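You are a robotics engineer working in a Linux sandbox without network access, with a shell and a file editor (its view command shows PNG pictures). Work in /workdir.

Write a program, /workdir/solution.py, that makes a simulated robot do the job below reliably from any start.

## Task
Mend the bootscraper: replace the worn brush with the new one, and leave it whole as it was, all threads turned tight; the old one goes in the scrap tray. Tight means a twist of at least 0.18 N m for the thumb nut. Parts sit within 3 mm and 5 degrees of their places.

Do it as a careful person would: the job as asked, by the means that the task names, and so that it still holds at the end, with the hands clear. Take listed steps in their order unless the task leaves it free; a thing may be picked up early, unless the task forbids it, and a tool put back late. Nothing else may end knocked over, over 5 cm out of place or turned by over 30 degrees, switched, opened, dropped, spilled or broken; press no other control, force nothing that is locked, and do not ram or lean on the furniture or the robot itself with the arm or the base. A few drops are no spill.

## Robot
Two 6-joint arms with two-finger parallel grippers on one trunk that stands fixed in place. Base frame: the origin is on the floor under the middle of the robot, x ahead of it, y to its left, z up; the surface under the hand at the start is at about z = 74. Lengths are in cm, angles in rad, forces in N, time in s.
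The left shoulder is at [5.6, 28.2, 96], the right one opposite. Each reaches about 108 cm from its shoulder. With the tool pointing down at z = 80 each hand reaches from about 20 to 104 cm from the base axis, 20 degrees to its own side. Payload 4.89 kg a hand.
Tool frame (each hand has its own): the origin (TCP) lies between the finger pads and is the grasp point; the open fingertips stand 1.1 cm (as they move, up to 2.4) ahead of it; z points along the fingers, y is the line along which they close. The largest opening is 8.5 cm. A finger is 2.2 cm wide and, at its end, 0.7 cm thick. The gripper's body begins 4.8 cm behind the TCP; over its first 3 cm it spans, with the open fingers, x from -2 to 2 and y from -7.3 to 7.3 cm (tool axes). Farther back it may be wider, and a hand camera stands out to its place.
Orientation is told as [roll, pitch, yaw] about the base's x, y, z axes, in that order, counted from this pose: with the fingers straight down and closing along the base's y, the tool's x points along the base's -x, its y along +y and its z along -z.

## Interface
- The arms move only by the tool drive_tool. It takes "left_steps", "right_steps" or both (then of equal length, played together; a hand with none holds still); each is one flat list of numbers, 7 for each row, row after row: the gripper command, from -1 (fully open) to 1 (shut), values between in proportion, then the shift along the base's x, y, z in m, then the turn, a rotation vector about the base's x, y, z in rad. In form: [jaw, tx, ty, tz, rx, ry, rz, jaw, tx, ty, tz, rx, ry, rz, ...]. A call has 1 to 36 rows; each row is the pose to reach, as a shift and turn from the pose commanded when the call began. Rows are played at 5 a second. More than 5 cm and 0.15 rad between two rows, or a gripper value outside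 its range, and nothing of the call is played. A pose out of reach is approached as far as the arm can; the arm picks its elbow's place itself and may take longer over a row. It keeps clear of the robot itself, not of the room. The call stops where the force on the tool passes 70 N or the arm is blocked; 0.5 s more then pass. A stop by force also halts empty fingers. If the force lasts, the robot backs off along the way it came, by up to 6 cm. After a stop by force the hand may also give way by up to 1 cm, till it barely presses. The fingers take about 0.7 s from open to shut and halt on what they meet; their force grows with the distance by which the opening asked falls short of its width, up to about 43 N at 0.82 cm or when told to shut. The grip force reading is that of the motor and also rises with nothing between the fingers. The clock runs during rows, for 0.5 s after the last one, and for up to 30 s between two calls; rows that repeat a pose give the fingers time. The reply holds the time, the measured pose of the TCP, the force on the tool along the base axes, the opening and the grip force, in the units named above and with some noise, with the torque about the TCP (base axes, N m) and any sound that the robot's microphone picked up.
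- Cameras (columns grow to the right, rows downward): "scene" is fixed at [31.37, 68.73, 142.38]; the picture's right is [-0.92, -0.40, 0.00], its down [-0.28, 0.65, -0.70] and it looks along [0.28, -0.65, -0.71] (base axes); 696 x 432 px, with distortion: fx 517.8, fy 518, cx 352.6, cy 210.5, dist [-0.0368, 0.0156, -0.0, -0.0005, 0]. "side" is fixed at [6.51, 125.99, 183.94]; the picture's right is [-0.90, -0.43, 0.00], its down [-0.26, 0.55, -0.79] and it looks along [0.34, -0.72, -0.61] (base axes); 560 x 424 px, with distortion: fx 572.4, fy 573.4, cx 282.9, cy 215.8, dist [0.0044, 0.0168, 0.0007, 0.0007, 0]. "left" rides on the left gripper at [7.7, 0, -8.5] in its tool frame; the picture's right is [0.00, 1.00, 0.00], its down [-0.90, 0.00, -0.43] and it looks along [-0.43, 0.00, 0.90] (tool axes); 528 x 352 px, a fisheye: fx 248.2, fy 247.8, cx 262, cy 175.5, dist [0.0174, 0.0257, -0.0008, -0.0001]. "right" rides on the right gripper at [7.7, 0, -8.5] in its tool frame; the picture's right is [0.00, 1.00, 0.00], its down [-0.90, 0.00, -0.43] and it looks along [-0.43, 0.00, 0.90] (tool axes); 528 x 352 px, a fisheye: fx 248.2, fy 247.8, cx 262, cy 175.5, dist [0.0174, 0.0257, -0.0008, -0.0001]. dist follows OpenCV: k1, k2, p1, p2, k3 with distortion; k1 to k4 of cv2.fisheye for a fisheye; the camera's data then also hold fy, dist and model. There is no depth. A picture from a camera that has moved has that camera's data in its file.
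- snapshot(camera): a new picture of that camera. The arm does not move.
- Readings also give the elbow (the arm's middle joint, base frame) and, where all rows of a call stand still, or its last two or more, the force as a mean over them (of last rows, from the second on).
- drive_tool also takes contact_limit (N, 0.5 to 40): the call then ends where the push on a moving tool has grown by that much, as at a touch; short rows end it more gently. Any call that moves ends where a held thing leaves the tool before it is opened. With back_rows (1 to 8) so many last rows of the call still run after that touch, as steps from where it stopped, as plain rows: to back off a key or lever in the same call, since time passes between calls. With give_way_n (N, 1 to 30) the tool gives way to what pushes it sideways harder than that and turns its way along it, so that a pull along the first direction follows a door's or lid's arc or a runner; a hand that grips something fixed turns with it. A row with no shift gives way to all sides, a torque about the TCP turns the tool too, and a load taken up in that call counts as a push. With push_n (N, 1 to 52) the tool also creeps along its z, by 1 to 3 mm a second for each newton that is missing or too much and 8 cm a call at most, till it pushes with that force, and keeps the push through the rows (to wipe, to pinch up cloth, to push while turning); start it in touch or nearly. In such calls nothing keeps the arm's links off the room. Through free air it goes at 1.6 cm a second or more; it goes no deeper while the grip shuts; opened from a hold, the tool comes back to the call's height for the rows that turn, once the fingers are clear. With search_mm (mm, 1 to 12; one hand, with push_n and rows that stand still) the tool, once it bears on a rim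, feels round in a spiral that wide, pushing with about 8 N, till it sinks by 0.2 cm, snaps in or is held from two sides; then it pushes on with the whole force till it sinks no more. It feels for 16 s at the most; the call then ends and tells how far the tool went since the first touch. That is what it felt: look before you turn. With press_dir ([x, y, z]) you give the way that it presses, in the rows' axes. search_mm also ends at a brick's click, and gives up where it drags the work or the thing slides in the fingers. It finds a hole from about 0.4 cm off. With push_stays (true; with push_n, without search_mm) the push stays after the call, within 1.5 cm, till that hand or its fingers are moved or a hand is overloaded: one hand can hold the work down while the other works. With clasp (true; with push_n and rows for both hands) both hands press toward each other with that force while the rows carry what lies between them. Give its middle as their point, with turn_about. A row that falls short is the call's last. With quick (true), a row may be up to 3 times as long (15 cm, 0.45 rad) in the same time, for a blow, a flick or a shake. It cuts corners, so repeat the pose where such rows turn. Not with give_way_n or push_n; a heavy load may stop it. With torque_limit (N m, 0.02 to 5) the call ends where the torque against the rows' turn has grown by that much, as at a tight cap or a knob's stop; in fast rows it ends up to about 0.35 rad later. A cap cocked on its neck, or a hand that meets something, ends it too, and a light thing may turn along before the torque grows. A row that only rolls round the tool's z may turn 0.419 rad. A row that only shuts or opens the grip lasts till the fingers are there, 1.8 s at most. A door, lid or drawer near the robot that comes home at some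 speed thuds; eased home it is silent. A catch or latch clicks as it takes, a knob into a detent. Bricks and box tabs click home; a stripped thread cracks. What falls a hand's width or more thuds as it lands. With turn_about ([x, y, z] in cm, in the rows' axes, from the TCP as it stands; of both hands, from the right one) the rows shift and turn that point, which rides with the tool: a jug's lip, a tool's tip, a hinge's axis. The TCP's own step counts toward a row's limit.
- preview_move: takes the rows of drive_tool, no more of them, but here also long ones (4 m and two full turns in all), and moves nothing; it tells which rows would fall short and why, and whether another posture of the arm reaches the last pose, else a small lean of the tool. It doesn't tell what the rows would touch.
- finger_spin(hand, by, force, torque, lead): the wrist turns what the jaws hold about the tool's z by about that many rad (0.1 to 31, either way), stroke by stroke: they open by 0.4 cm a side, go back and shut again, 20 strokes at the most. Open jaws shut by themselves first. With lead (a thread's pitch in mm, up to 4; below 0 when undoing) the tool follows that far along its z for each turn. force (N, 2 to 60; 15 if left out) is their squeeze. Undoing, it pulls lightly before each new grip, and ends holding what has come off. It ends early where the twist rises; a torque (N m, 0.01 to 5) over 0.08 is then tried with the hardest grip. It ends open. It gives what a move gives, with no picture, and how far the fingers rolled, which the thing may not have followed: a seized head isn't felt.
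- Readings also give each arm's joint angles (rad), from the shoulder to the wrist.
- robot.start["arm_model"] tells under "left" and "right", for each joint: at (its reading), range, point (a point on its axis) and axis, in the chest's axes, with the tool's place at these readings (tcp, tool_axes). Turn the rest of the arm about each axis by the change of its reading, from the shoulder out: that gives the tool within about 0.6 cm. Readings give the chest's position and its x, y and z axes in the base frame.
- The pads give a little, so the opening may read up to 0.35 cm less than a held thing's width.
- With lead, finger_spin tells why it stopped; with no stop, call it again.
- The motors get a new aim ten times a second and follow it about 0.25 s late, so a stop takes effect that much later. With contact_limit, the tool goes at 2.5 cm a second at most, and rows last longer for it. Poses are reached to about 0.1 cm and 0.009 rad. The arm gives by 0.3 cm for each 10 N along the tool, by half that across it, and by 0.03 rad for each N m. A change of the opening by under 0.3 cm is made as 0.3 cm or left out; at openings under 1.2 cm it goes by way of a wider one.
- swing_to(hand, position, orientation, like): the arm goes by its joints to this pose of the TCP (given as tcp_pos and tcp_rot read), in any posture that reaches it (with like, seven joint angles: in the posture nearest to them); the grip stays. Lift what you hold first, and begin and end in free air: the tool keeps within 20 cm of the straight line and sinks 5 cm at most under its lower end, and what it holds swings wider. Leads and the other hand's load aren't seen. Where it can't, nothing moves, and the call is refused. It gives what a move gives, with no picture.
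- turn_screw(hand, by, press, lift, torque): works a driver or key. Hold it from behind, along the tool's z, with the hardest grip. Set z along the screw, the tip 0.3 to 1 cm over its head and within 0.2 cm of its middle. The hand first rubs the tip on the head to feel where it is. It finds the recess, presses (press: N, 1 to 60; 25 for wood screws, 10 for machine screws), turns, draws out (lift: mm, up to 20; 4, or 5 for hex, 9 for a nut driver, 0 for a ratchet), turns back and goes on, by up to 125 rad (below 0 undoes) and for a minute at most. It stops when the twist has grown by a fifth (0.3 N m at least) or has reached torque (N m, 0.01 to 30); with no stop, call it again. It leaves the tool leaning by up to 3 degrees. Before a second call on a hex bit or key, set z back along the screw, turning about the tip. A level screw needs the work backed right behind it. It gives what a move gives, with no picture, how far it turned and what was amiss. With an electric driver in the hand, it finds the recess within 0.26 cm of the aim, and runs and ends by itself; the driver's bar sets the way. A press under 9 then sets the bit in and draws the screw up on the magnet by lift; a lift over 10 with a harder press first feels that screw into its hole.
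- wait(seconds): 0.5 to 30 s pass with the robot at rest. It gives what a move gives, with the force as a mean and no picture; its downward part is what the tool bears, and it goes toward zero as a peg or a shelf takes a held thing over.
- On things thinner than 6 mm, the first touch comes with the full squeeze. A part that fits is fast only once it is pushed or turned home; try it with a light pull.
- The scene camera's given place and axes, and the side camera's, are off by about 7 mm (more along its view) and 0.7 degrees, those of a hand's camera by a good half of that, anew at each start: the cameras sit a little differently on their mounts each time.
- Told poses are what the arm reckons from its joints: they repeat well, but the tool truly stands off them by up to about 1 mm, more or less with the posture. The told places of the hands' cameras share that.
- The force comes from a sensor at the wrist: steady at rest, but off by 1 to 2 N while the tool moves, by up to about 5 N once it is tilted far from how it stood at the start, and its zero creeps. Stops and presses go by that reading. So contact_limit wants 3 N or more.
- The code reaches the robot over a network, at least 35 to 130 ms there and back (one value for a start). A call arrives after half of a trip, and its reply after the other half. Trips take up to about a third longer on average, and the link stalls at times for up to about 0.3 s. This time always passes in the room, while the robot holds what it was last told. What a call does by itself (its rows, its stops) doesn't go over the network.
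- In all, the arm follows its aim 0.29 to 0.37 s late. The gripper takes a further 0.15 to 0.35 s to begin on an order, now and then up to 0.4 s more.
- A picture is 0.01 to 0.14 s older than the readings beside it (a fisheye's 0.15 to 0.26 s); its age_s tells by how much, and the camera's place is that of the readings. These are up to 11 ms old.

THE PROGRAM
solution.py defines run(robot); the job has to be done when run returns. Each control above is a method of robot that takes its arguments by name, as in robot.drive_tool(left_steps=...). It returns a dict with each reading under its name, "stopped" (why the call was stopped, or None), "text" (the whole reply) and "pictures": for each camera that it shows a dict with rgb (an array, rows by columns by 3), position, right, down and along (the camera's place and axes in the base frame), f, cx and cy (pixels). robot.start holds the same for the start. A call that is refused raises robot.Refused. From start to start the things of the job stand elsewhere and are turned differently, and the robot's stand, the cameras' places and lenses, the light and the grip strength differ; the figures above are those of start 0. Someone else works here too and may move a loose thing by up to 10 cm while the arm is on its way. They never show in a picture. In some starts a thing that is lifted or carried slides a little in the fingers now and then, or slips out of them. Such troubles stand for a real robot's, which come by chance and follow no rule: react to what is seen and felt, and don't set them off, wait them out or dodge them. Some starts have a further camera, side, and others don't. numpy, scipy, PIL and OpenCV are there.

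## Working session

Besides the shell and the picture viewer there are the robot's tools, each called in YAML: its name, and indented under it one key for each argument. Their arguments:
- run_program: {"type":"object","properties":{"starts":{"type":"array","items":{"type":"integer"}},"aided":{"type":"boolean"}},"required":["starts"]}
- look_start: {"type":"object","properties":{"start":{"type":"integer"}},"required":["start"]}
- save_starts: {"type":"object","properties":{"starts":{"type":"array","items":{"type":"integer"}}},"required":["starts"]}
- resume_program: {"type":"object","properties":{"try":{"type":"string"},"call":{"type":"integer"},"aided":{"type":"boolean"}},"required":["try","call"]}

Start 0 reads:
clock: 0.0
left_tcp_pos: [66.91, 26.74, 106.19]
left_tcp_rot: [0.0, 0.0, 0.0]
left_force: [0.2, 0.0, -0.1]
left_moment: [0.0, 0.03, 0.0]
left_gripper_width: 8.51
left_finger_force: 0.1
left_joint angles: [0.03, 0.302, 0.0, 1.428, 1.73, 1.571, 0.03]
left_elbow: [18.6, 40.89, 136.6]
right_tcp_pos: [61.21, -24.8, 103.36]
right_tcp_rot: [0.0, 0.0, 0.0]
right_force: [-0.1, 0.4, 0.1]
right_moment: [-0.06, -0.02, 0.0]
right_gripper_width: 8.51
right_finger_force: 0.1
right_joint angles: [0.068, 0.199, 0.0, 1.634, 1.831, 1.571, 0.068]
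right_elbow: [14.3, -40.7, 137.71]
chest position: [-0.0, 0.0, 96.01]
chest axes: [[1.0, 0.0, 0.0], [0.0, 1.0, 0.0], [0.0, 0.0, 1.0]]
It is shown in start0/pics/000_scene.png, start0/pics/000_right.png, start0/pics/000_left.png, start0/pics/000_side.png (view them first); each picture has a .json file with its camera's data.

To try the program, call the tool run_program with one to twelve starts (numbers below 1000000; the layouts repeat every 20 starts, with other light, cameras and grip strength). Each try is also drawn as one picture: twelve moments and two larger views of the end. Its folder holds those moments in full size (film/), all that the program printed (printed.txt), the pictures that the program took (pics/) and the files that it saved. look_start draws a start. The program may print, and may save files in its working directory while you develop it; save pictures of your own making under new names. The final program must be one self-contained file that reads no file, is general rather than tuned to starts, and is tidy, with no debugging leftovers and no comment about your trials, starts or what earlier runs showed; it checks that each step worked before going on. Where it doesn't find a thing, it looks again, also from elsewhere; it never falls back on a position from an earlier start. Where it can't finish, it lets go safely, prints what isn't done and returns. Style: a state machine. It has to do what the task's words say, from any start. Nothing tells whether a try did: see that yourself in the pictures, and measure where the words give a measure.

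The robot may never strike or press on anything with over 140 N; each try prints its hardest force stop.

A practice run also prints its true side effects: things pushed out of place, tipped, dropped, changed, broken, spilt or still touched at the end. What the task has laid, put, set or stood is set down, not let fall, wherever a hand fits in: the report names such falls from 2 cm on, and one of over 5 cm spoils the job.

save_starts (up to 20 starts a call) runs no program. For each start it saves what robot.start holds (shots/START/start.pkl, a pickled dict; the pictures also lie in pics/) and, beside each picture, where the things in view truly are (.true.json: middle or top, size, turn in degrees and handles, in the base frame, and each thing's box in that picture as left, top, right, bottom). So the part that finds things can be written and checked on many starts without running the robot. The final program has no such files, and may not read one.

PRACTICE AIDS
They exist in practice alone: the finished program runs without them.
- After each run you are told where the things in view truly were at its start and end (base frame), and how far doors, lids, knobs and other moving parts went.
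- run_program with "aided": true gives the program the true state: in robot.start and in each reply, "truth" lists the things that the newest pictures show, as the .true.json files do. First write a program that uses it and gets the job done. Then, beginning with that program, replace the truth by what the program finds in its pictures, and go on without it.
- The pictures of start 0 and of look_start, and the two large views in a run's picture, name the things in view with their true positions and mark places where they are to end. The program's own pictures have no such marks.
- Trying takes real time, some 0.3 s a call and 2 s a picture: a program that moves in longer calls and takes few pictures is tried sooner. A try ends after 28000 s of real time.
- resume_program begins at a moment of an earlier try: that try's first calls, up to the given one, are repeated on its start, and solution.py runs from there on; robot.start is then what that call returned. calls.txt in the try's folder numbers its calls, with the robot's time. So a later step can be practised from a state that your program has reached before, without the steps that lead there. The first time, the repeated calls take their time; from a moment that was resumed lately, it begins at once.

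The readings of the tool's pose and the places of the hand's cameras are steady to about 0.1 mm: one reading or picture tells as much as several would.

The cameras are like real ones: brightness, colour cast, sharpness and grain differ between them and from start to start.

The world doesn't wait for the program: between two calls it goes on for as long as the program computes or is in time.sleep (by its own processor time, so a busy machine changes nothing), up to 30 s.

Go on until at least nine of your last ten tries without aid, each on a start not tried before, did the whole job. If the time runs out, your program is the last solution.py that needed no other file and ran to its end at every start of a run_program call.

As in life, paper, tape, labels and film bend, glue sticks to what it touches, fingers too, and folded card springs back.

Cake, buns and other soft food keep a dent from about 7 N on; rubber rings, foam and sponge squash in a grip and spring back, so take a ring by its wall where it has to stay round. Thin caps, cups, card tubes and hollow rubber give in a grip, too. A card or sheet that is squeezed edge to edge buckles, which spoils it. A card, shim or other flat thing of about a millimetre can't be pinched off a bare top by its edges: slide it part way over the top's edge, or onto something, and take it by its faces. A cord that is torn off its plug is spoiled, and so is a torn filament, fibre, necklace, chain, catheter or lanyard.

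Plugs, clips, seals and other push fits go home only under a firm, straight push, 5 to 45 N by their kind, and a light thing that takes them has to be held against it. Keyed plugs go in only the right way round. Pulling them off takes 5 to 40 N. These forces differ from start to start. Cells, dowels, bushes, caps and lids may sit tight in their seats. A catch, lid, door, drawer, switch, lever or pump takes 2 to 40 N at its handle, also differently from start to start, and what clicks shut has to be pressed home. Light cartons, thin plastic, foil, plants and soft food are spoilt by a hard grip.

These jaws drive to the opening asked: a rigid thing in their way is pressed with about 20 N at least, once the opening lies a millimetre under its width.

```bash
cd /workdir; ls -laR . | head -50; cat start0/pics/*.json; nproc; free -g; python3 -V
```

```text
.:
total 16
drwxr-xr-x  4 agent agent 4096 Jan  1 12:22 .
drwxr-xr-x 22 root  root  4096 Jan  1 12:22 ..
drwxr-xr-x  2 agent agent 4096 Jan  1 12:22 pics
drwxr-xr-x  3 agent agent 4096 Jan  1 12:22 start0

./pics:
total 8
drwxr-xr-x 2 agent agent 4096 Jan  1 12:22 .
drwxr-xr-x 4 agent agent 4096 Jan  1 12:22 ..

./start0:
total 12
drwxr-xr-x 3 agent agent 4096 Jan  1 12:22 .
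drwxr-xr-x 4 agent agent 4096 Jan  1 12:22 ..
drwxr-xr-x 2 agent agent 4096 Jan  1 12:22 pics

./start0/pics:
total 1204
drwxr-xr-x 2 agent agent   4096 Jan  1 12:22 .
drwxr-xr-x 3 agent agent   4096 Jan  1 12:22 ..
-rw-r--r-- 1 agent agent    269 Jan  1  1970 000_left.json
-rw-r--r-- 1 agent agent 233592 Jan  1  1970 000_left.png
-rw-r--r-- 1 agent agent    270 Jan  1  1970 000_right.json
-rw-r--r-- 1 agent agent 269230 Jan  1  1970 000_right.png
-rw-r--r-- 1 agent agent    273 Jan  1  1970 000_scene.json
-rw-r--r-- 1 agent agent 375806 Jan  1  1970 000_scene.png
-rw-r--r-- 1 agent agent    274 Jan  1  1970 000_side.json
-rw-r--r-- 1 agent agent 319500 Jan  1  1970 000_side.png
{"position": [59.23, 26.79, 114.61], "right": [0.0006, 1.0, -0.0], "down": [0.9031, -0.0005, 0.4296], "along": [0.4296, -0.0003, -0.9031], "f": 248.2, "cx": 262.0, "cy": 175.5, "fy": 247.8, "dist": [0.0174, 0.0257, -0.0008, -0.0001], "model": "fisheye", "age_s": 0.238}{"position": [53.54, -24.71, 111.85], "right": [0.0003, 1.0, 0.001], "down": [0.9032, -0.0007, 0.4292], "along": [0.4292, 0.0007, -0.9032], "f": 248.2, "cx": 262.0, "cy": 175.5, "fy": 247.8, "dist": [0.0174, 0.0257, -0.0008, -0.0001], "model": "fisheye", "age_s": 0.176}{"position": [31.37, 68.73, 142.38], "right": [-0.918, -0.3966, 0.0], "down": [-0.2816, 0.6518, -0.7041], "along": [0.2793, -0.6464, -0.7101], "f": 517.8, "cx": 352.6, "cy": 210.5, "fy": 518.0, "dist": [-0.0368, 0.0156, -0.0, -0.0005, 0], "model": "radial", "age_s": 0.073}{"position": [6.51, 125.99, 183.94], "right": [-0.9045, -0.4264, 0.0], "down": [-0.2597, 0.5509, -0.7931], "along": [0.3382, -0.7174, -0.6091], "f": 572.4, "cx": 282.9, "cy": 215.8, "fy": 573.4, "dist": [0.0044, 0.0168, 0.0007, 0.0007, 0], "model": "radial", "age_s": 0.103}2
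               total        used        free      shared  buff/cache   available
Mem:               3           0           3           0           0           3
Swap:              0           0           0
Python 3.13.15
```

View /workdir/start0/pics/000_scene.png

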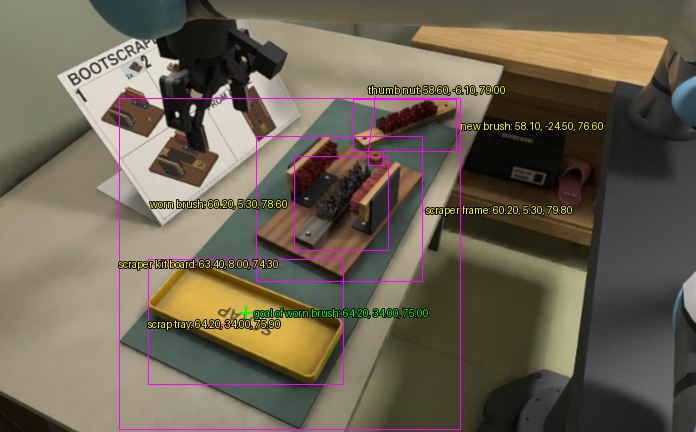

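View /workdir/start0/pics/000_right.png

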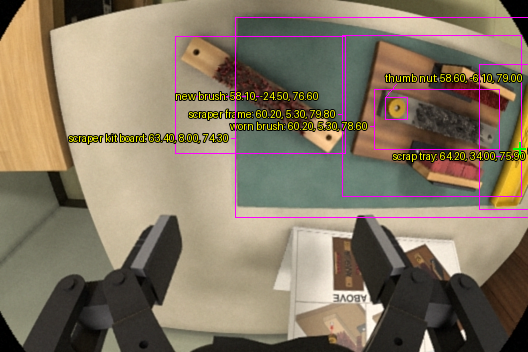

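View /workdir/start0/pics/000_left.png

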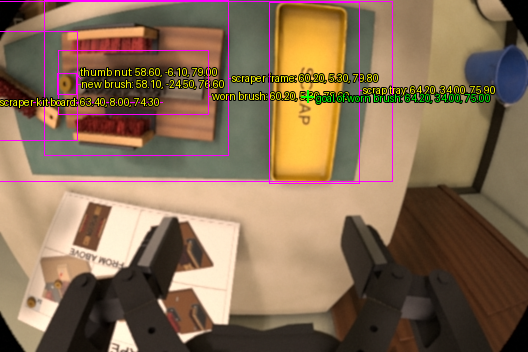

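View /workdir/start0/pics/000_side.png

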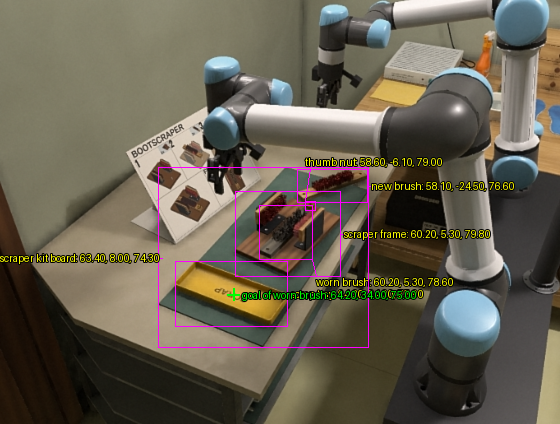

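save_starts:
  starts: [0,1,2,3,4,5,6,7,8,9,10,11,12,13,14,15,16,17,18,19]

```text
shots/0: start.pkl, pics/000_scene.true.json, pics/000_right.true.json, pics/000_left.true.json, pics/000_side.true.json
shots/1: start.pkl, pics/000_scene.true.json, pics/000_right.true.json, pics/000_left.true.json, pics/000_side.true.json
shots/2: start.pkl, pics/000_scene.true.json, pics/000_right.true.json, pics/000_left.true.json, pics/000_side.true.json
shots/3: start.pkl, pics/000_scene.true.json, pics/000_right.true.json, pics/000_left.true.json, pics/000_side.true.json
shots/4: start.pkl, pics/000_scene.true.json, pics/000_right.true.json, pics/000_left.true.json, pics/000_side.true.json
shots/5: start.pkl, pics/000_scene.true.json, pics/000_right.true.json, pics/000_left.true.json, pics/000_side.true.json
shots/6: start.pkl, pics/000_scene.true.json, pics/000_right.true.json, pics/000_left.true.json, pics/000_side.true.json
shots/7: start.pkl, pics/000_scene.true.json, pics/000_right.true.json, pics/000_left.true.json, pics/000_side.true.json
shots/8: start.pkl, pics/000_scene.true.json, pics/000_right.true.json, pics/000_left.true.json, pics/000_side.true.json
shots/9: start.pkl, pics/000_scene.true.json, pics/000_right.true.json, pics/000_left.true.json, pics/000_side.true.json
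shots/10: start.pkl, pics/000_scene.true.json, pics/000_right.true.json, pics/000_left.true.json, pics/000_side.true.json
shots/11: start.pkl, pics/000_scene.true.json, pics/000_right.true.json, pics/000_left.true.json, pics/000_side.true.json
shots/12: start.pkl, pics/000_scene.true.json, pics/000_right.true.json, pics/000_left.true.json, pics/000_side.true.json
shots/13: start.pkl, pics/000_scene.true.json, pics/000_right.true.json, pics/000_left.true.json, pics/000_side.true.json
shots/14: start.pkl, pics/000_scene.true.json, pics/000_right.true.json, pics/000_left.true.json, pics/000_side.true.json
shots/15: start.pkl, pics/000_scene.true.json, pics/000_right.true.json, pics/000_left.true.json, pics/000_side.true.json
shots/16: start.pkl, pics/000_scene.true.json, pics/000_right.true.json, pics/000_left.true.json, pics/000_side.true.json
shots/17: start.pkl, pics/000_scene.true.json, pics/000_right.true.json, pics/000_left.true.json, pics/000_side.true.json
shots/18: start.pkl, pics/000_scene.true.json, pics/000_right.true.json, pics/000_left.true.json, pics/000_side.true.json
shots/19: start.pkl, pics/000_scene.true.json, pics/000_right.true.json, pics/000_left.true.json, pics/000_side.true.json
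```

```bash
cd /workdir; ls -R shots/0; cat shots/0/pics/000_scene.true.json; echo; python3 -c "
import pickle
d=pickle.load(open('shots/0/start.pkl','rb'))
for k,v in d.items():
    if k=='pictures':
        for c,p in v.items(): print(c,{a:(b if a!='rgb' else b.shape) for a,b in p.items()})
    else: print(k,v)
"; pip list 2>/dev/null; which gcc g++
```

```text
shots/0:
pics
start.pkl

shots/0/pics:
000_left.json
000_left.png
000_left.true.json
000_right.json
000_right.png
000_right.true.json
000_scene.json
000_scene.png
000_scene.true.json
000_side.json
000_side.png
000_side.true.json
{"time_s": 0.0, "things": [{"name": "scraper frame", "centre": [60.2, 5.3, 79.8], "size": [30.0, 18.0, 10.5], "yaw": -98.0, "tilt": 0, "foot_top_z": [74.6, 85.1], "box": [256, 136, 422, 281]}, {"name": "new brush", "centre": [58.1, -24.5, 76.6], "size": [26.0, 4.0, 4.0], "yaw": -123.0, "tilt": 0, "foot_top_z": [74.6, 78.6], "box": [353, 99, 456, 151]}, {"name": "thumb nut", "centre": [58.6, -6.1, 79.0], "size": [2.7, 2.7, 1.6], "yaw": -98.0, "tilt": 0, "foot_top_z": [78.2, 79.8], "box": [368, 151, 383, 165]}, {"name": "worn brush", "centre": [60.2, 5.3, 78.6], "size": [26.0, 4.0, 4.0], "yaw": -98.0, "tilt": 0, "foot_top_z": [76.6, 80.6], "box": [294, 156, 388, 250]}, {"name": "scrap tray", "top": [64.2, 34.0, 75.0], "size": [28.4, 9.9], "yaw": -2.0}, {"name": "scrap tray", "centre": [64.2, 34.0, 75.9], "size": [29.0, 10.5, 2.6], "yaw": -2.0, "tilt": 0, "foot_top_z": [74.6, 77.2], "box": [148, 259, 343, 384]}, {"name": "scraper kit board", "centre": [63.4, 8.0, 74.3], "size": [74.0, 31.0, 0.6], "yaw": -92.0, "tilt": 0, "foot_top_z": [74.0, 74.6], "box": [119, 98, 460, 429]}]}
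stopped None
text clock: 0.0
left_tcp_pos: [66.91, 26.74, 106.19]
left_tcp_rot: [0.0, 0.0, 0.0]
left_force: [0.2, 0.0, -0.1]
left_moment: [0.0, 0.03, 0.0]
left_gripper_width: 8.51
left_finger_force: 0.1
left_joint angles: [0.03, 0.302, 0.0, 1.428, 1.73, 1.571, 0.03]
left_elbow: [18.6, 40.89, 136.6]
right_tcp_pos: [61.21, -24.8, 103.36]
right_tcp_rot: [0.0, 0.0, 0.0]
right_force: [-0.1, 0.4, 0.1]
right_moment: [-0.06, -0.02, 0.0]
right_gripper_width: 8.51
right_finger_force: 0.1
right_joint angles: [0.068, 0.199, 0.0, 1.634, 1.831, 1.571, 0.068]
right_elbow: [14.3, -40.7, 137.71]
chest position: [-0.0, 0.0, 96.01]
chest axes: [[1.0, 0.0, 0.0], [0.0, 1.0, 0.0], [0.0, 0.0, 1.0]]
clock 0.0
left_tcp_pos [66.91, 26.74, 106.19]
left_tcp_rot [0.0, 0.0, 0.0]
left_force [0.2, 0.0, -0.1]
left_moment [0.0, 0.03, 0.0]
left_gripper_width 8.51
left_finger_force 0.1
left_joint angles [0.03, 0.302, 0.0, 1.428, 1.73, 1.571, 0.03]
left_elbow [18.6, 40.89, 136.6]
right_tcp_pos [61.21, -24.8, 103.36]
right_tcp_rot [0.0, 0.0, 0.0]
right_force [-0.1, 0.4, 0.1]
right_moment [-0.06, -0.02, 0.0]
right_gripper_width 8.51
right_finger_force 0.1
right_joint angles [0.068, 0.199, 0.0, 1.634, 1.831, 1.571, 0.068]
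right_elbow [14.3, -40.7, 137.71]
chest position [-0.0, 0.0, 96.01]
chest axes [[1.0, 0.0, 0.0], [0.0, 1.0, 0.0], [0.0, 0.0, 1.0]]
scene {'position': array([ 31.37,  68.73, 142.38]), 'right': array([-0.918 , -0.3966,  0.    ]), 'down': array([-0.2816,  0.6518, -0.7041]), 'along': array([ 0.2793, -0.6464, -0.7101]), 'f': 517.8, 'cx': 352.6, 'cy': 210.5, 'fy': 518.0, 'dist': array([-0.0368,  0.0156, -0.    , -0.0005,  0.    ]), 'model': 'radial', 'age_s': 0.073, 'rgb': (432, 696, 3)}
right {'position': array([ 53.54, -24.71, 111.85]), 'right': array([3.e-04, 1.e+00, 1.e-03]), 'down': array([ 9.032e-01, -7.000e-04,  4.292e-01]), 'along': array([ 4.292e-01,  7.000e-04, -9.032e-01]), 'f': 248.2, 'cx': 262.0, 'cy': 175.5, 'fy': 247.8, 'dist': array([ 0.0174,  0.0257, -0.0008, -0.0001]), 'model': 'fisheye', 'age_s': 0.176, 'rgb': (352, 528, 3)}
left {'position': array([ 59.23,  26.79, 114.61]), 'right': array([ 6.e-04,  1.e+00, -0.e+00]), 'down': array([ 9.031e-01, -5.000e-04,  4.296e-01]), 'along': array([ 4.296e-01, -3.000e-04, -9.031e-01]), 'f': 248.2, 'cx': 262.0, 'cy': 175.5, 'fy': 247.8, 'dist': array([ 0.0174,  0.0257, -0.0008, -0.0001]), 'model': 'fisheye', 'age_s': 0.238, 'rgb': (352, 528, 3)}
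side {'position': array([  6.51, 125.99, 183.94]), 'right': array([-0.9045, -0.4264,  0.    ]), 'down': array([-0.2597,  0.5509, -0.7931]), 'along': array([ 0.3382, -0.7174, -0.6091]), 'f': 572.4, 'cx': 282.9, 'cy': 215.8, 'fy': 573.4, 'dist': array([0.0044, 0.0168, 0.0007, 0.0007, 0.    ]), 'model': 'radial', 'age_s': 0.103, 'rgb': (424, 560, 3)}
arm_model {'left': {'at': [0.03037, 0.30177, 0.00017, 1.42733, 1.72927, 1.57045, 0.02985], 'range': [[-2.96706, 2.96706], [-1.65806, 1.95477], [0.0, 0.0], [0.03491, 2.86234], [-1.15192, 4.76475], [-2.96706, 2.96706], [-3.05433, 3.05433]], 'point': [[6.0, 42.0, 0.0], [5.58, 28.21, 0.0], [5.58, 28.21, 0.0], [18.61, 40.92, 40.58], [57.3, 39.74, 34.4], [56.91, 27.05, 34.4], [66.91, 26.74, 24.4]], 'axis': [[0.0, 0.0, -1.0], [0.0303, 0.9995, 0.0], [0.0, 0.0, 0.0], [0.0303, 0.9995, 0.0], [-0.0303, -0.9995, 0.0], [0.9995, -0.0303, 0.0001], [-0.0001, 0.0004, 1.0]], 'slides': [False, False, False, False, False, False, False], 'tcp': [66.91, 26.74, 10.19], 'tool_axes': [[-1.0, 0.0004, -0.0001], [0.0004, 1.0, -0.0004], [0.0001, -0.0004, -1.0]]}, 'right': {'at': [0.06824, 0.19809, 0.0, 1.63345, 1.83137, 1.57062, 0.06842], 'range': [[-2.96706, 2.96706], [-1.65806, 1.95477], [0.0, 0.0], [0.03491, 2.86234], [-1.15192, 4.76475], [-2.96706, 2.96706], [-3.05433, 3.05433]], 'point': [[6.0, -42.0, 0.0], [5.06, -28.23, 0.0], [5.06, -28.23, 0.0], [14.3, -40.73, 41.67], [52.08, -38.14, 31.56], [51.22, -25.47, 31.56], [61.19, -24.79, 21.55]], 'axis': [[0.0, 0.0, 1.0], [-0.0683, 0.9977, 0.0], [0.0, 0.0, 0.0], [-0.0683, 0.9977, 0.0], [0.0683, -0.9977, 0.0], [-0.9977, -0.0683, 0.0004], [-0.0004, 0.0002, -1.0]], 'slides': [False, False, False, False, False, False, False], 'tcp': [61.18, -24.79, 7.35], 'tool_axes': [[-1.0, 0.0001, 0.0004], [0.0001, 1.0, 0.0002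], [-0.0004, 0.0002, -1.0]]}}which: no gcc in (/usr/local/sbin:/usr/local/bin:/usr/sbin:/usr/bin:/sbin:/bin)
which: no g++ in (/usr/local/sbin:/usr/local/bin:/usr/sbin:/usr/bin:/sbin:/bin)
```

```bash
cd /workdir; python3 -c "
import numpy, scipy, cv2, PIL
print(numpy.__version__, scipy.__version__, cv2.__version__, PIL.__version__)
import json,glob,pickle
for s in range(20):
    th={}
    for f in glob.glob(f'shots/{s}/pics/*.true.json'):
        for t in json.load(open(f))['things']:
            if 'centre' in t: th[t['name']]=t
    d=pickle.load(open(f'shots/{s}/start.pkl','rb'))
    print(s, list(d['pictures']), d['left_tcp_pos'], d['right_tcp_pos'], d['chest position'], d['left_tcp_rot'])
    for n,t in sorted(th.items()): print('    ',n,t['centre'],t['size'],t['yaw'],t['foot_top_z'])
"
```

```text
2.3.5 1.16.1 4.12.0 12.3.0
0 ['scene', 'right', 'left', 'side'] [66.91, 26.74, 106.19] [61.21, -24.8, 103.36] [-0.0, 0.0, 96.01] [0.0, 0.0, 0.0]
     new brush [58.1, -24.5, 76.6] [26.0, 4.0, 4.0] -123.0 [74.6, 78.6]
     scrap tray [64.2, 34.0, 75.9] [29.0, 10.5, 2.6] -2.0 [74.6, 77.2]
     scraper frame [60.2, 5.3, 79.8] [30.0, 18.0, 10.5] -98.0 [74.6, 85.1]
     scraper kit board [63.4, 8.0, 74.3] [74.0, 31.0, 0.6] -92.0 [74.0, 74.6]
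     thumb nut [58.6, -6.1, 79.0] [2.7, 2.7, 1.6] -98.0 [78.2, 79.8]
     worn brush [60.2, 5.3, 78.6] [26.0, 4.0, 4.0] -98.0 [76.6, 80.6]
1 ['scene', 'right', 'left', 'side'] [56.0, 3.49, 102.41] [65.87, -42.15, 101.55] [-0.01, 0.01, 96.0] [0.0, 0.0, 0.0]
     new brush [60.3, -45.3, 76.6] [26.0, 4.0, 4.0] 69.0 [74.6, 78.6]
     scrap tray [61.0, 13.5, 75.9] [29.0, 10.5, 2.6] 0.0 [74.6, 77.2]
     scraper frame [59.5, -12.2, 79.8] [30.0, 18.0, 10.5] -105.0 [74.6, 85.1]
     scraper kit board [61.1, -12.5, 74.3] [74.0, 31.0, 0.6] -90.0 [74.0, 74.6]
     scraper leaflet [89.0, -5.1, 87.3] [42.0, 19.3, 26.5] -93.0 [74.0, 100.5]
     thumb nut [56.5, -23.3, 79.0] [2.7, 2.7, 1.6] -105.0 [78.2, 79.8]
     worn brush [59.5, -12.2, 78.6] [26.0, 4.0, 4.0] -105.0 [76.6, 80.6]
2 ['scene', 'right', 'left', 'side'] [61.4, 10.34, 101.38] [68.03, -37.49, 102.47] [-0.02, -0.0, 95.99] [-0.002, 0.0, 0.002]
     new brush [54.2, -31.1, 76.6] [26.0, 4.0, 4.0] -176.0 [74.6, 78.6]
     scrap tray [59.9, 20.9, 75.9] [29.0, 10.5, 2.6] 0.0 [74.6, 77.2]
     scraper frame [59.0, -9.0, 79.8] [30.0, 18.0, 10.5] -93.0 [74.6, 85.1]
     scraper kit board [59.8, -5.1, 74.3] [74.0, 31.0, 0.6] -90.0 [74.0, 74.6]
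     scraper leaflet [90.1, -3.9, 87.3] [42.0, 19.3, 26.5] -90.0 [74.0, 100.5]
     thumb nut [58.4, -20.5, 79.0] [2.7, 2.7, 1.6] -93.0 [78.2, 79.8]
     worn brush [59.0, -9.0, 78.6] [26.0, 4.0, 4.0] -93.0 [76.6, 80.6]
3 ['scene', 'right', 'left', 'side'] [52.32, 20.16, 104.2] [63.07, -29.02, 101.59] [0.01, 0.01, 96.0] [-0.002, 0.002, 0.0]
     new brush [55.9, -30.2, 76.6] [26.0, 4.0, 4.0] -174.0 [74.6, 78.6]
     scrap tray [56.1, 24.0, 75.9] [29.0, 10.5, 2.6] 2.0 [74.6, 77.2]
     scraper frame [58.7, -5.3, 79.8] [30.0, 18.0, 10.5] -83.0 [74.6, 85.1]
     scraper kit board [56.9, -2.0, 74.3] [74.0, 31.0, 0.6] -88.0 [74.0, 74.6]
     scraper leaflet [88.3, -11.7, 87.3] [42.0, 19.3, 26.5] -95.0 [74.0, 100.5]
     thumb nut [60.2, -16.7, 79.0] [2.7, 2.7, 1.6] -83.0 [78.2, 79.8]
     worn brush [58.7, -5.3, 78.6] [26.0, 4.0, 4.0] -83.0 [76.6, 80.6]
4 ['scene', 'right', 'left', 'side'] [62.43, 26.0, 104.58] [51.1, -23.11, 105.22] [0.01, 0.01, 95.97] [0.0, 0.0, 0.0]
     new brush [59.6, -21.3, 76.6] [26.0, 4.0, 4.0] 0.0 [74.6, 78.6]
     scrap tray [64.5, 27.8, 75.9] [29.0, 10.5, 2.6] -1.0 [74.6, 77.2]
     scraper frame [63.1, 0.4, 79.8] [30.0, 18.0, 10.5] -81.0 [74.6, 85.1]
     scraper kit board [64.2, 1.8, 74.3] [74.0, 31.0, 0.6] -91.0 [74.0, 74.6]
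     thumb nut [65.0, -11.0, 79.0] [2.7, 2.7, 1.6] -81.0 [78.2, 79.8]
     worn brush [63.1, 0.4, 78.6] [26.0, 4.0, 4.0] -81.0 [76.6, 80.6]
5 ['scene', 'right', 'left', 'side'] [67.54, 24.42, 101.82] [52.44, -29.27, 108.68] [-0.01, -0.01, 96.01] [0.0, 0.0, 0.0]
     new brush [74.5, -31.1, 76.6] [26.0, 4.0, 4.0] -6.0 [74.6, 78.6]
     scrap tray [79.6, 17.4, 75.9] [29.0, 10.5, 2.6] 0.0 [74.6, 77.2]
     scraper frame [82.6, -6.3, 79.8] [30.0, 18.0, 10.5] -85.0 [74.6, 85.1]
     scraper kit board [79.5, -8.6, 74.3] [74.0, 31.0, 0.6] -90.0 [74.0, 74.6]
     thumb nut [83.6, -17.8, 79.0] [2.7, 2.7, 1.6] -85.0 [78.2, 79.8]
     worn brush [82.6, -6.3, 78.6] [26.0, 4.0, 4.0] -85.0 [76.6, 80.6]
6 ['scene', 'right', 'left', 'side'] [67.86, 23.15, 101.14] [68.33, -39.95, 102.63] [-0.0, 0.02, 96.01] [-0.002, 0.0, -0.002]
     new brush [57.1, -26.9, 76.6] [26.0, 4.0, 4.0] -2.0 [74.6, 78.6]
     scrap tray [58.6, 24.1, 75.9] [29.0, 10.5, 2.6] -2.0 [74.6, 77.2]
     scraper frame [58.4, -6.8, 79.8] [30.0, 18.0, 10.5] -81.0 [74.6, 85.1]
     scraper kit board [57.8, -1.9, 74.3] [74.0, 31.0, 0.6] -92.0 [74.0, 74.6]
     scraper leaflet [89.2, 7.0, 87.3] [42.0, 19.3, 26.5] -100.0 [74.0, 100.5]
     thumb nut [60.3, -18.2, 79.0] [2.7, 2.7, 1.6] -81.0 [78.2, 79.8]
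     worn brush [58.4, -6.8, 78.6] [26.0, 4.0, 4.0] -81.0 [76.6, 80.6]
7 ['scene', 'right', 'left', 'side'] [54.24, 14.34, 104.36] [65.25, -36.65, 111.64] [0.01, 0.01, 96.0] [0.0, 0.0, 0.0]
     new brush [54.1, -31.3, 76.6] [26.0, 4.0, 4.0] -172.0 [74.6, 78.6]
     scrap tray [61.1, 25.9, 75.9] [29.0, 10.5, 2.6] 0.0 [74.6, 77.2]
     scraper frame [58.1, -6.2, 79.8] [30.0, 18.0, 10.5] -92.0 [74.6, 85.1]
     scraper kit board [60.9, -0.1, 74.3] [74.0, 31.0, 0.6] -90.0 [74.0, 74.6]
     thumb nut [57.7, -17.7, 79.0] [2.7, 2.7, 1.6] -92.0 [78.2, 79.8]
     worn brush [58.1, -6.2, 78.6] [26.0, 4.0, 4.0] -92.0 [76.6, 80.6]
8 ['scene', 'right', 'left', 'side'] [47.44, 2.16, 110.83] [55.31, -56.94, 108.82] [0.0, 0.01, 95.98] [-0.002, -0.001, 0.002]
     new brush [48.9, -39.7, 76.6] [26.0, 4.0, 4.0] 29.0 [74.6, 78.6]
     scrap tray [53.5, 13.1, 75.9] [29.0, 10.5, 2.6] 2.0 [74.6, 77.2]
     scraper frame [50.8, -14.9, 79.8] [30.0, 18.0, 10.5] -90.0 [74.6, 85.1]
     scraper kit board [54.6, -12.9, 74.3] [74.0, 31.0, 0.6] -88.0 [74.0, 74.6]
     thumb nut [50.8, -26.4, 79.0] [2.7, 2.7, 1.6] -90.0 [78.2, 79.8]
     worn brush [50.8, -14.9, 78.6] [26.0, 4.0, 4.0] -90.0 [76.6, 80.6]
9 ['scene', 'right', 'left', 'side'] [53.77, 15.84, 106.36] [65.95, -32.9, 103.51] [-0.01, -0.01, 95.98] [0.0, 0.002, 0.0]
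     new brush [72.4, -36.6, 76.6] [26.0, 4.0, 4.0] 38.0 [74.6, 78.6]
     scrap tray [70.7, 19.0, 75.9] [29.0, 10.5, 2.6] -3.0 [74.6, 77.2]
     scraper frame [73.2, -3.1, 79.8] [30.0, 18.0, 10.5] -92.0 [74.6, 85.1]
     scraper kit board [69.5, -7.0, 74.3] [74.0, 31.0, 0.6] -93.0 [74.0, 74.6]
     thumb nut [72.8, -14.6, 79.0] [2.7, 2.7, 1.6] -92.0 [78.2, 79.8]
     worn brush [73.2, -3.1, 78.6] [26.0, 4.0, 4.0] -92.0 [76.6, 80.6]
10 ['scene', 'right', 'left', 'side'] [54.16, 14.07, 105.93] [48.81, -33.87, 109.64] [0.0, 0.0, 96.0] [0.0, 0.0, 0.004]
     new brush [65.4, -36.5, 76.6] [26.0, 4.0, 4.0] -174.0 [74.6, 78.6]
     scrap tray [66.7, 23.8, 75.9] [29.0, 10.5, 2.6] 2.0 [74.6, 77.2]
     scraper frame [63.8, -7.1, 79.8] [30.0, 18.0, 10.5] -85.0 [74.6, 85.1]
     scraper kit board [67.7, -2.1, 74.3] [74.0, 31.0, 0.6] -88.0 [74.0, 74.6]
     thumb nut [64.9, -18.5, 79.0] [2.7, 2.7, 1.6] -85.0 [78.2, 79.8]
     worn brush [63.8, -7.1, 78.6] [26.0, 4.0, 4.0] -85.0 [76.6, 80.6]
11 ['scene', 'right', 'left', 'side'] [53.18, 17.68, 107.77] [63.81, -46.69, 104.54] [0.01, 0.0, 96.0] [0.0, 0.0, 0.0]
     new brush [67.1, -38.3, 76.6] [26.0, 4.0, 4.0] -145.0 [74.6, 78.6]
     scrap tray [68.9, 21.8, 75.9] [29.0, 10.5, 2.6] 0.0 [74.6, 77.2]
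     scraper frame [66.0, -9.5, 79.8] [30.0, 18.0, 10.5] -85.0 [74.6, 85.1]
     scraper kit board [69.0, -4.2, 74.3] [74.0, 31.0, 0.6] -90.0 [74.0, 74.6]
     thumb nut [67.0, -21.0, 79.0] [2.7, 2.7, 1.6] -85.0 [78.2, 79.8]
     worn brush [66.0, -9.5, 78.6] [26.0, 4.0, 4.0] -85.0 [76.6, 80.6]
12 ['scene', 'right', 'left', 'side'] [57.85, 16.19, 103.22] [53.41, -32.99, 108.19] [0.01, 0.0, 96.0] [0.0, 0.0, 0.002]
     new brush [58.7, -35.4, 76.6] [26.0, 4.0, 4.0] -153.0 [74.6, 78.6]
     scrap tray [62.7, 17.9, 75.9] [29.0, 10.5, 2.6] 1.0 [74.6, 77.2]
     scraper frame [58.3, -4.4, 79.8] [30.0, 18.0, 10.5] -91.0 [74.6, 85.1]
     scraper kit board [63.2, -8.1, 74.3] [74.0, 31.0, 0.6] -89.0 [74.0, 74.6]
     thumb nut [58.1, -15.9, 79.0] [2.7, 2.7, 1.6] -91.0 [78.2, 79.8]
     worn brush [58.3, -4.4, 78.6] [26.0, 4.0, 4.0] -91.0 [76.6, 80.6]
13 ['scene', 'right', 'left', 'side'] [55.32, 8.94, 102.91] [57.9, -30.22, 103.13] [0.0, -0.01, 95.99] [0.0, 0.0, 0.0]
     new brush [53.0, -35.3, 76.6] [26.0, 4.0, 4.0] 20.0 [74.6, 78.6]
     scrap tray [52.3, 21.9, 75.9] [29.0, 10.5, 2.6] 4.0 [74.6, 77.2]
     scraper frame [53.9, -6.6, 79.8] [30.0, 18.0, 10.5] -74.0 [74.6, 85.1]
     scraper kit board [54.0, -4.0, 74.3] [74.0, 31.0, 0.6] -86.0 [74.0, 74.6]
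     scraper leaflet [84.9, 3.8, 87.3] [42.0, 19.3, 26.5] -87.0 [74.0, 100.5]
     thumb nut [57.1, -17.6, 79.0] [2.7, 2.7, 1.6] -74.0 [78.2, 79.8]
     worn brush [53.9, -6.6, 78.6] [26.0, 4.0, 4.0] -74.0 [76.6, 80.6]
14 ['scene', 'right', 'left', 'side'] [61.55, 21.31, 106.76] [50.18, -32.85, 106.68] [-0.02, -0.01, 96.02] [0.0, 0.0, 0.0]
     new brush [43.3, -35.8, 76.6] [26.0, 4.0, 4.0] -86.0 [74.6, 78.6]
     scrap tray [53.1, 19.9, 75.9] [29.0, 10.5, 2.6] -2.0 [74.6, 77.2]
     scraper frame [52.8, -3.8, 79.8] [30.0, 18.0, 10.5] -85.0 [74.6, 85.1]
     scraper kit board [52.1, -6.1, 74.3] [74.0, 31.0, 0.6] -92.0 [74.0, 74.6]
     scraper leaflet [82.6, -19.2, 87.3] [42.0, 19.3, 26.5] -89.0 [74.0, 100.5]
     thumb nut [53.7, -15.3, 79.0] [2.7, 2.7, 1.6] -85.0 [78.2, 79.8]
     worn brush [52.8, -3.8, 78.6] [26.0, 4.0, 4.0] -85.0 [76.6, 80.6]
15 ['scene', 'right', 'left', 'side'] [58.31, 14.57, 107.6] [55.45, -28.83, 106.9] [0.01, 0.01, 96.01] [-0.003, -0.002, 0.0]
     new brush [55.3, -28.5, 76.6] [26.0, 4.0, 4.0] 20.0 [74.6, 78.6]
     scrap tray [59.6, 28.3, 75.9] [29.0, 10.5, 2.6] -2.0 [74.6, 77.2]
     scraper frame [60.7, -3.0, 79.8] [30.0, 18.0, 10.5] -86.0 [74.6, 85.1]
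     scraper kit board [58.7, 2.3, 74.3] [74.0, 31.0, 0.6] -92.0 [74.0, 74.6]
     scraper leaflet [87.3, -6.1, 87.3] [42.0, 19.3, 26.5] -90.0 [74.0, 100.5]
     thumb nut [61.6, -14.5, 79.0] [2.7, 2.7, 1.6] -86.0 [78.2, 79.8]
     worn brush [60.7, -3.0, 78.6] [26.0, 4.0, 4.0] -86.0 [76.6, 80.6]
16 ['scene', 'right', 'left', 'side'] [55.01, 10.83, 109.74] [69.57, -34.63, 104.56] [-0.0, -0.0, 96.01] [-0.007, 0.0, 0.005]
     new brush [50.9, -37.4, 76.6] [26.0, 4.0, 4.0] 98.0 [74.6, 78.6]
     scrap tray [59.3, 20.1, 75.9] [29.0, 10.5, 2.6] -1.0 [74.6, 77.2]
     scraper frame [59.6, -6.3, 79.8] [30.0, 18.0, 10.5] -86.0 [74.6, 85.1]
     scraper kit board [58.9, -5.9, 74.3] [74.0, 31.0, 0.6] -91.0 [74.0, 74.6]
     scraper leaflet [89.3, -12.2, 87.3] [42.0, 19.3, 26.5] -93.0 [74.0, 100.5]
     thumb nut [60.4, -17.8, 79.0] [2.7, 2.7, 1.6] -86.0 [78.2, 79.8]
     worn brush [59.6, -6.3, 78.6] [26.0, 4.0, 4.0] -86.0 [76.6, 80.6]
17 ['scene', 'right', 'left', 'side'] [50.79, 23.7, 111.71] [54.02, -14.74, 105.89] [-0.0, -0.01, 96.0] [0.0, 0.0, 0.0]
     new brush [91.9, -18.6, 76.6] [26.0, 4.0, 4.0] 59.0 [74.6, 78.6]
     scrap tray [59.3, 22.2, 75.9] [29.0, 10.5, 2.6] 48.0 [74.6, 77.2]
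     scraper frame [74.7, 5.1, 79.8] [30.0, 18.0, 10.5] -40.0 [74.6, 85.1]
     scraper kit board [78.6, 4.6, 74.3] [74.0, 31.0, 0.6] -42.0 [74.0, 74.6]
     thumb nut [83.5, -2.3, 79.0] [2.7, 2.7, 1.6] -40.0 [78.2, 79.8]
     worn brush [74.7, 5.1, 78.6] [26.0, 4.0, 4.0] -40.0 [76.6, 80.6]
18 ['scene', 'right', 'left', 'side'] [63.74, 15.98, 102.9] [50.94, -46.25, 101.67] [0.0, -0.01, 96.0] [0.001, 0.0, -0.002]
     new brush [65.6, -42.0, 76.6] [26.0, 4.0, 4.0] 169.0 [74.6, 78.6]
     scrap tray [61.2, 13.4, 75.9] [29.0, 10.5, 2.6] 3.0 [74.6, 77.2]
     scraper frame [61.5, -13.4, 79.8] [30.0, 18.0, 10.5] -99.0 [74.6, 85.1]
     scraper kit board [62.5, -12.5, 74.3] [74.0, 31.0, 0.6] -87.0 [74.0, 74.6]
     scraper leaflet [93.3, -1.1, 87.3] [42.0, 19.3, 26.5] -96.0 [74.0, 100.5]
     thumb nut [59.7, -24.7, 79.0] [2.7, 2.7, 1.6] -99.0 [78.2, 79.8]
     worn brush [61.5, -13.4, 78.6] [26.0, 4.0, 4.0] -99.0 [76.6, 80.6]
19 ['scene', 'right', 'left', 'side'] [57.93, 16.39, 105.76] [61.16, -30.17, 106.27] [0.0, 0.01, 96.0] [0.0, 0.0, 0.0]
     new brush [67.0, -32.5, 76.6] [26.0, 4.0, 4.0] -176.0 [74.6, 78.6]
     scrap tray [64.5, 24.7, 75.9] [29.0, 10.5, 2.6] 1.0 [74.6, 77.2]
     scraper frame [65.6, 1.2, 79.8] [30.0, 18.0, 10.5] -81.0 [74.6, 85.1]
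     scraper kit board [65.1, -1.3, 74.3] [74.0, 31.0, 0.6] -89.0 [74.0, 74.6]
     scraper leaflet [94.0, -15.8, 87.3] [42.0, 19.3, 26.5] -92.0 [74.0, 100.5]
     thumb nut [67.4, -10.2, 79.0] [2.7, 2.7, 1.6] -81.0 [78.2, 79.8]
     worn brush [65.6, 1.2, 78.6] [26.0, 4.0, 4.0] -81.0 [76.6, 80.6]
```

```bash
cd /workdir; mkdir -p v; python3 -c "
import cv2,numpy as np
for k in range(0,20,6):
    ims=[cv2.imread(f'shots/{s}/pics/000_scene.png') for s in range(k,min(20,k+6))]
    ims=[cv2.resize(i,(696,432)) for i in ims]
    while len(ims)<6: ims.append(ims[0]*0)
    cv2.imwrite(f'v/sc{k}.png',np.vstack([np.hstack(ims[i:i+2]) for i in (0,2,4)]))
"
```

```text
(no output)
```

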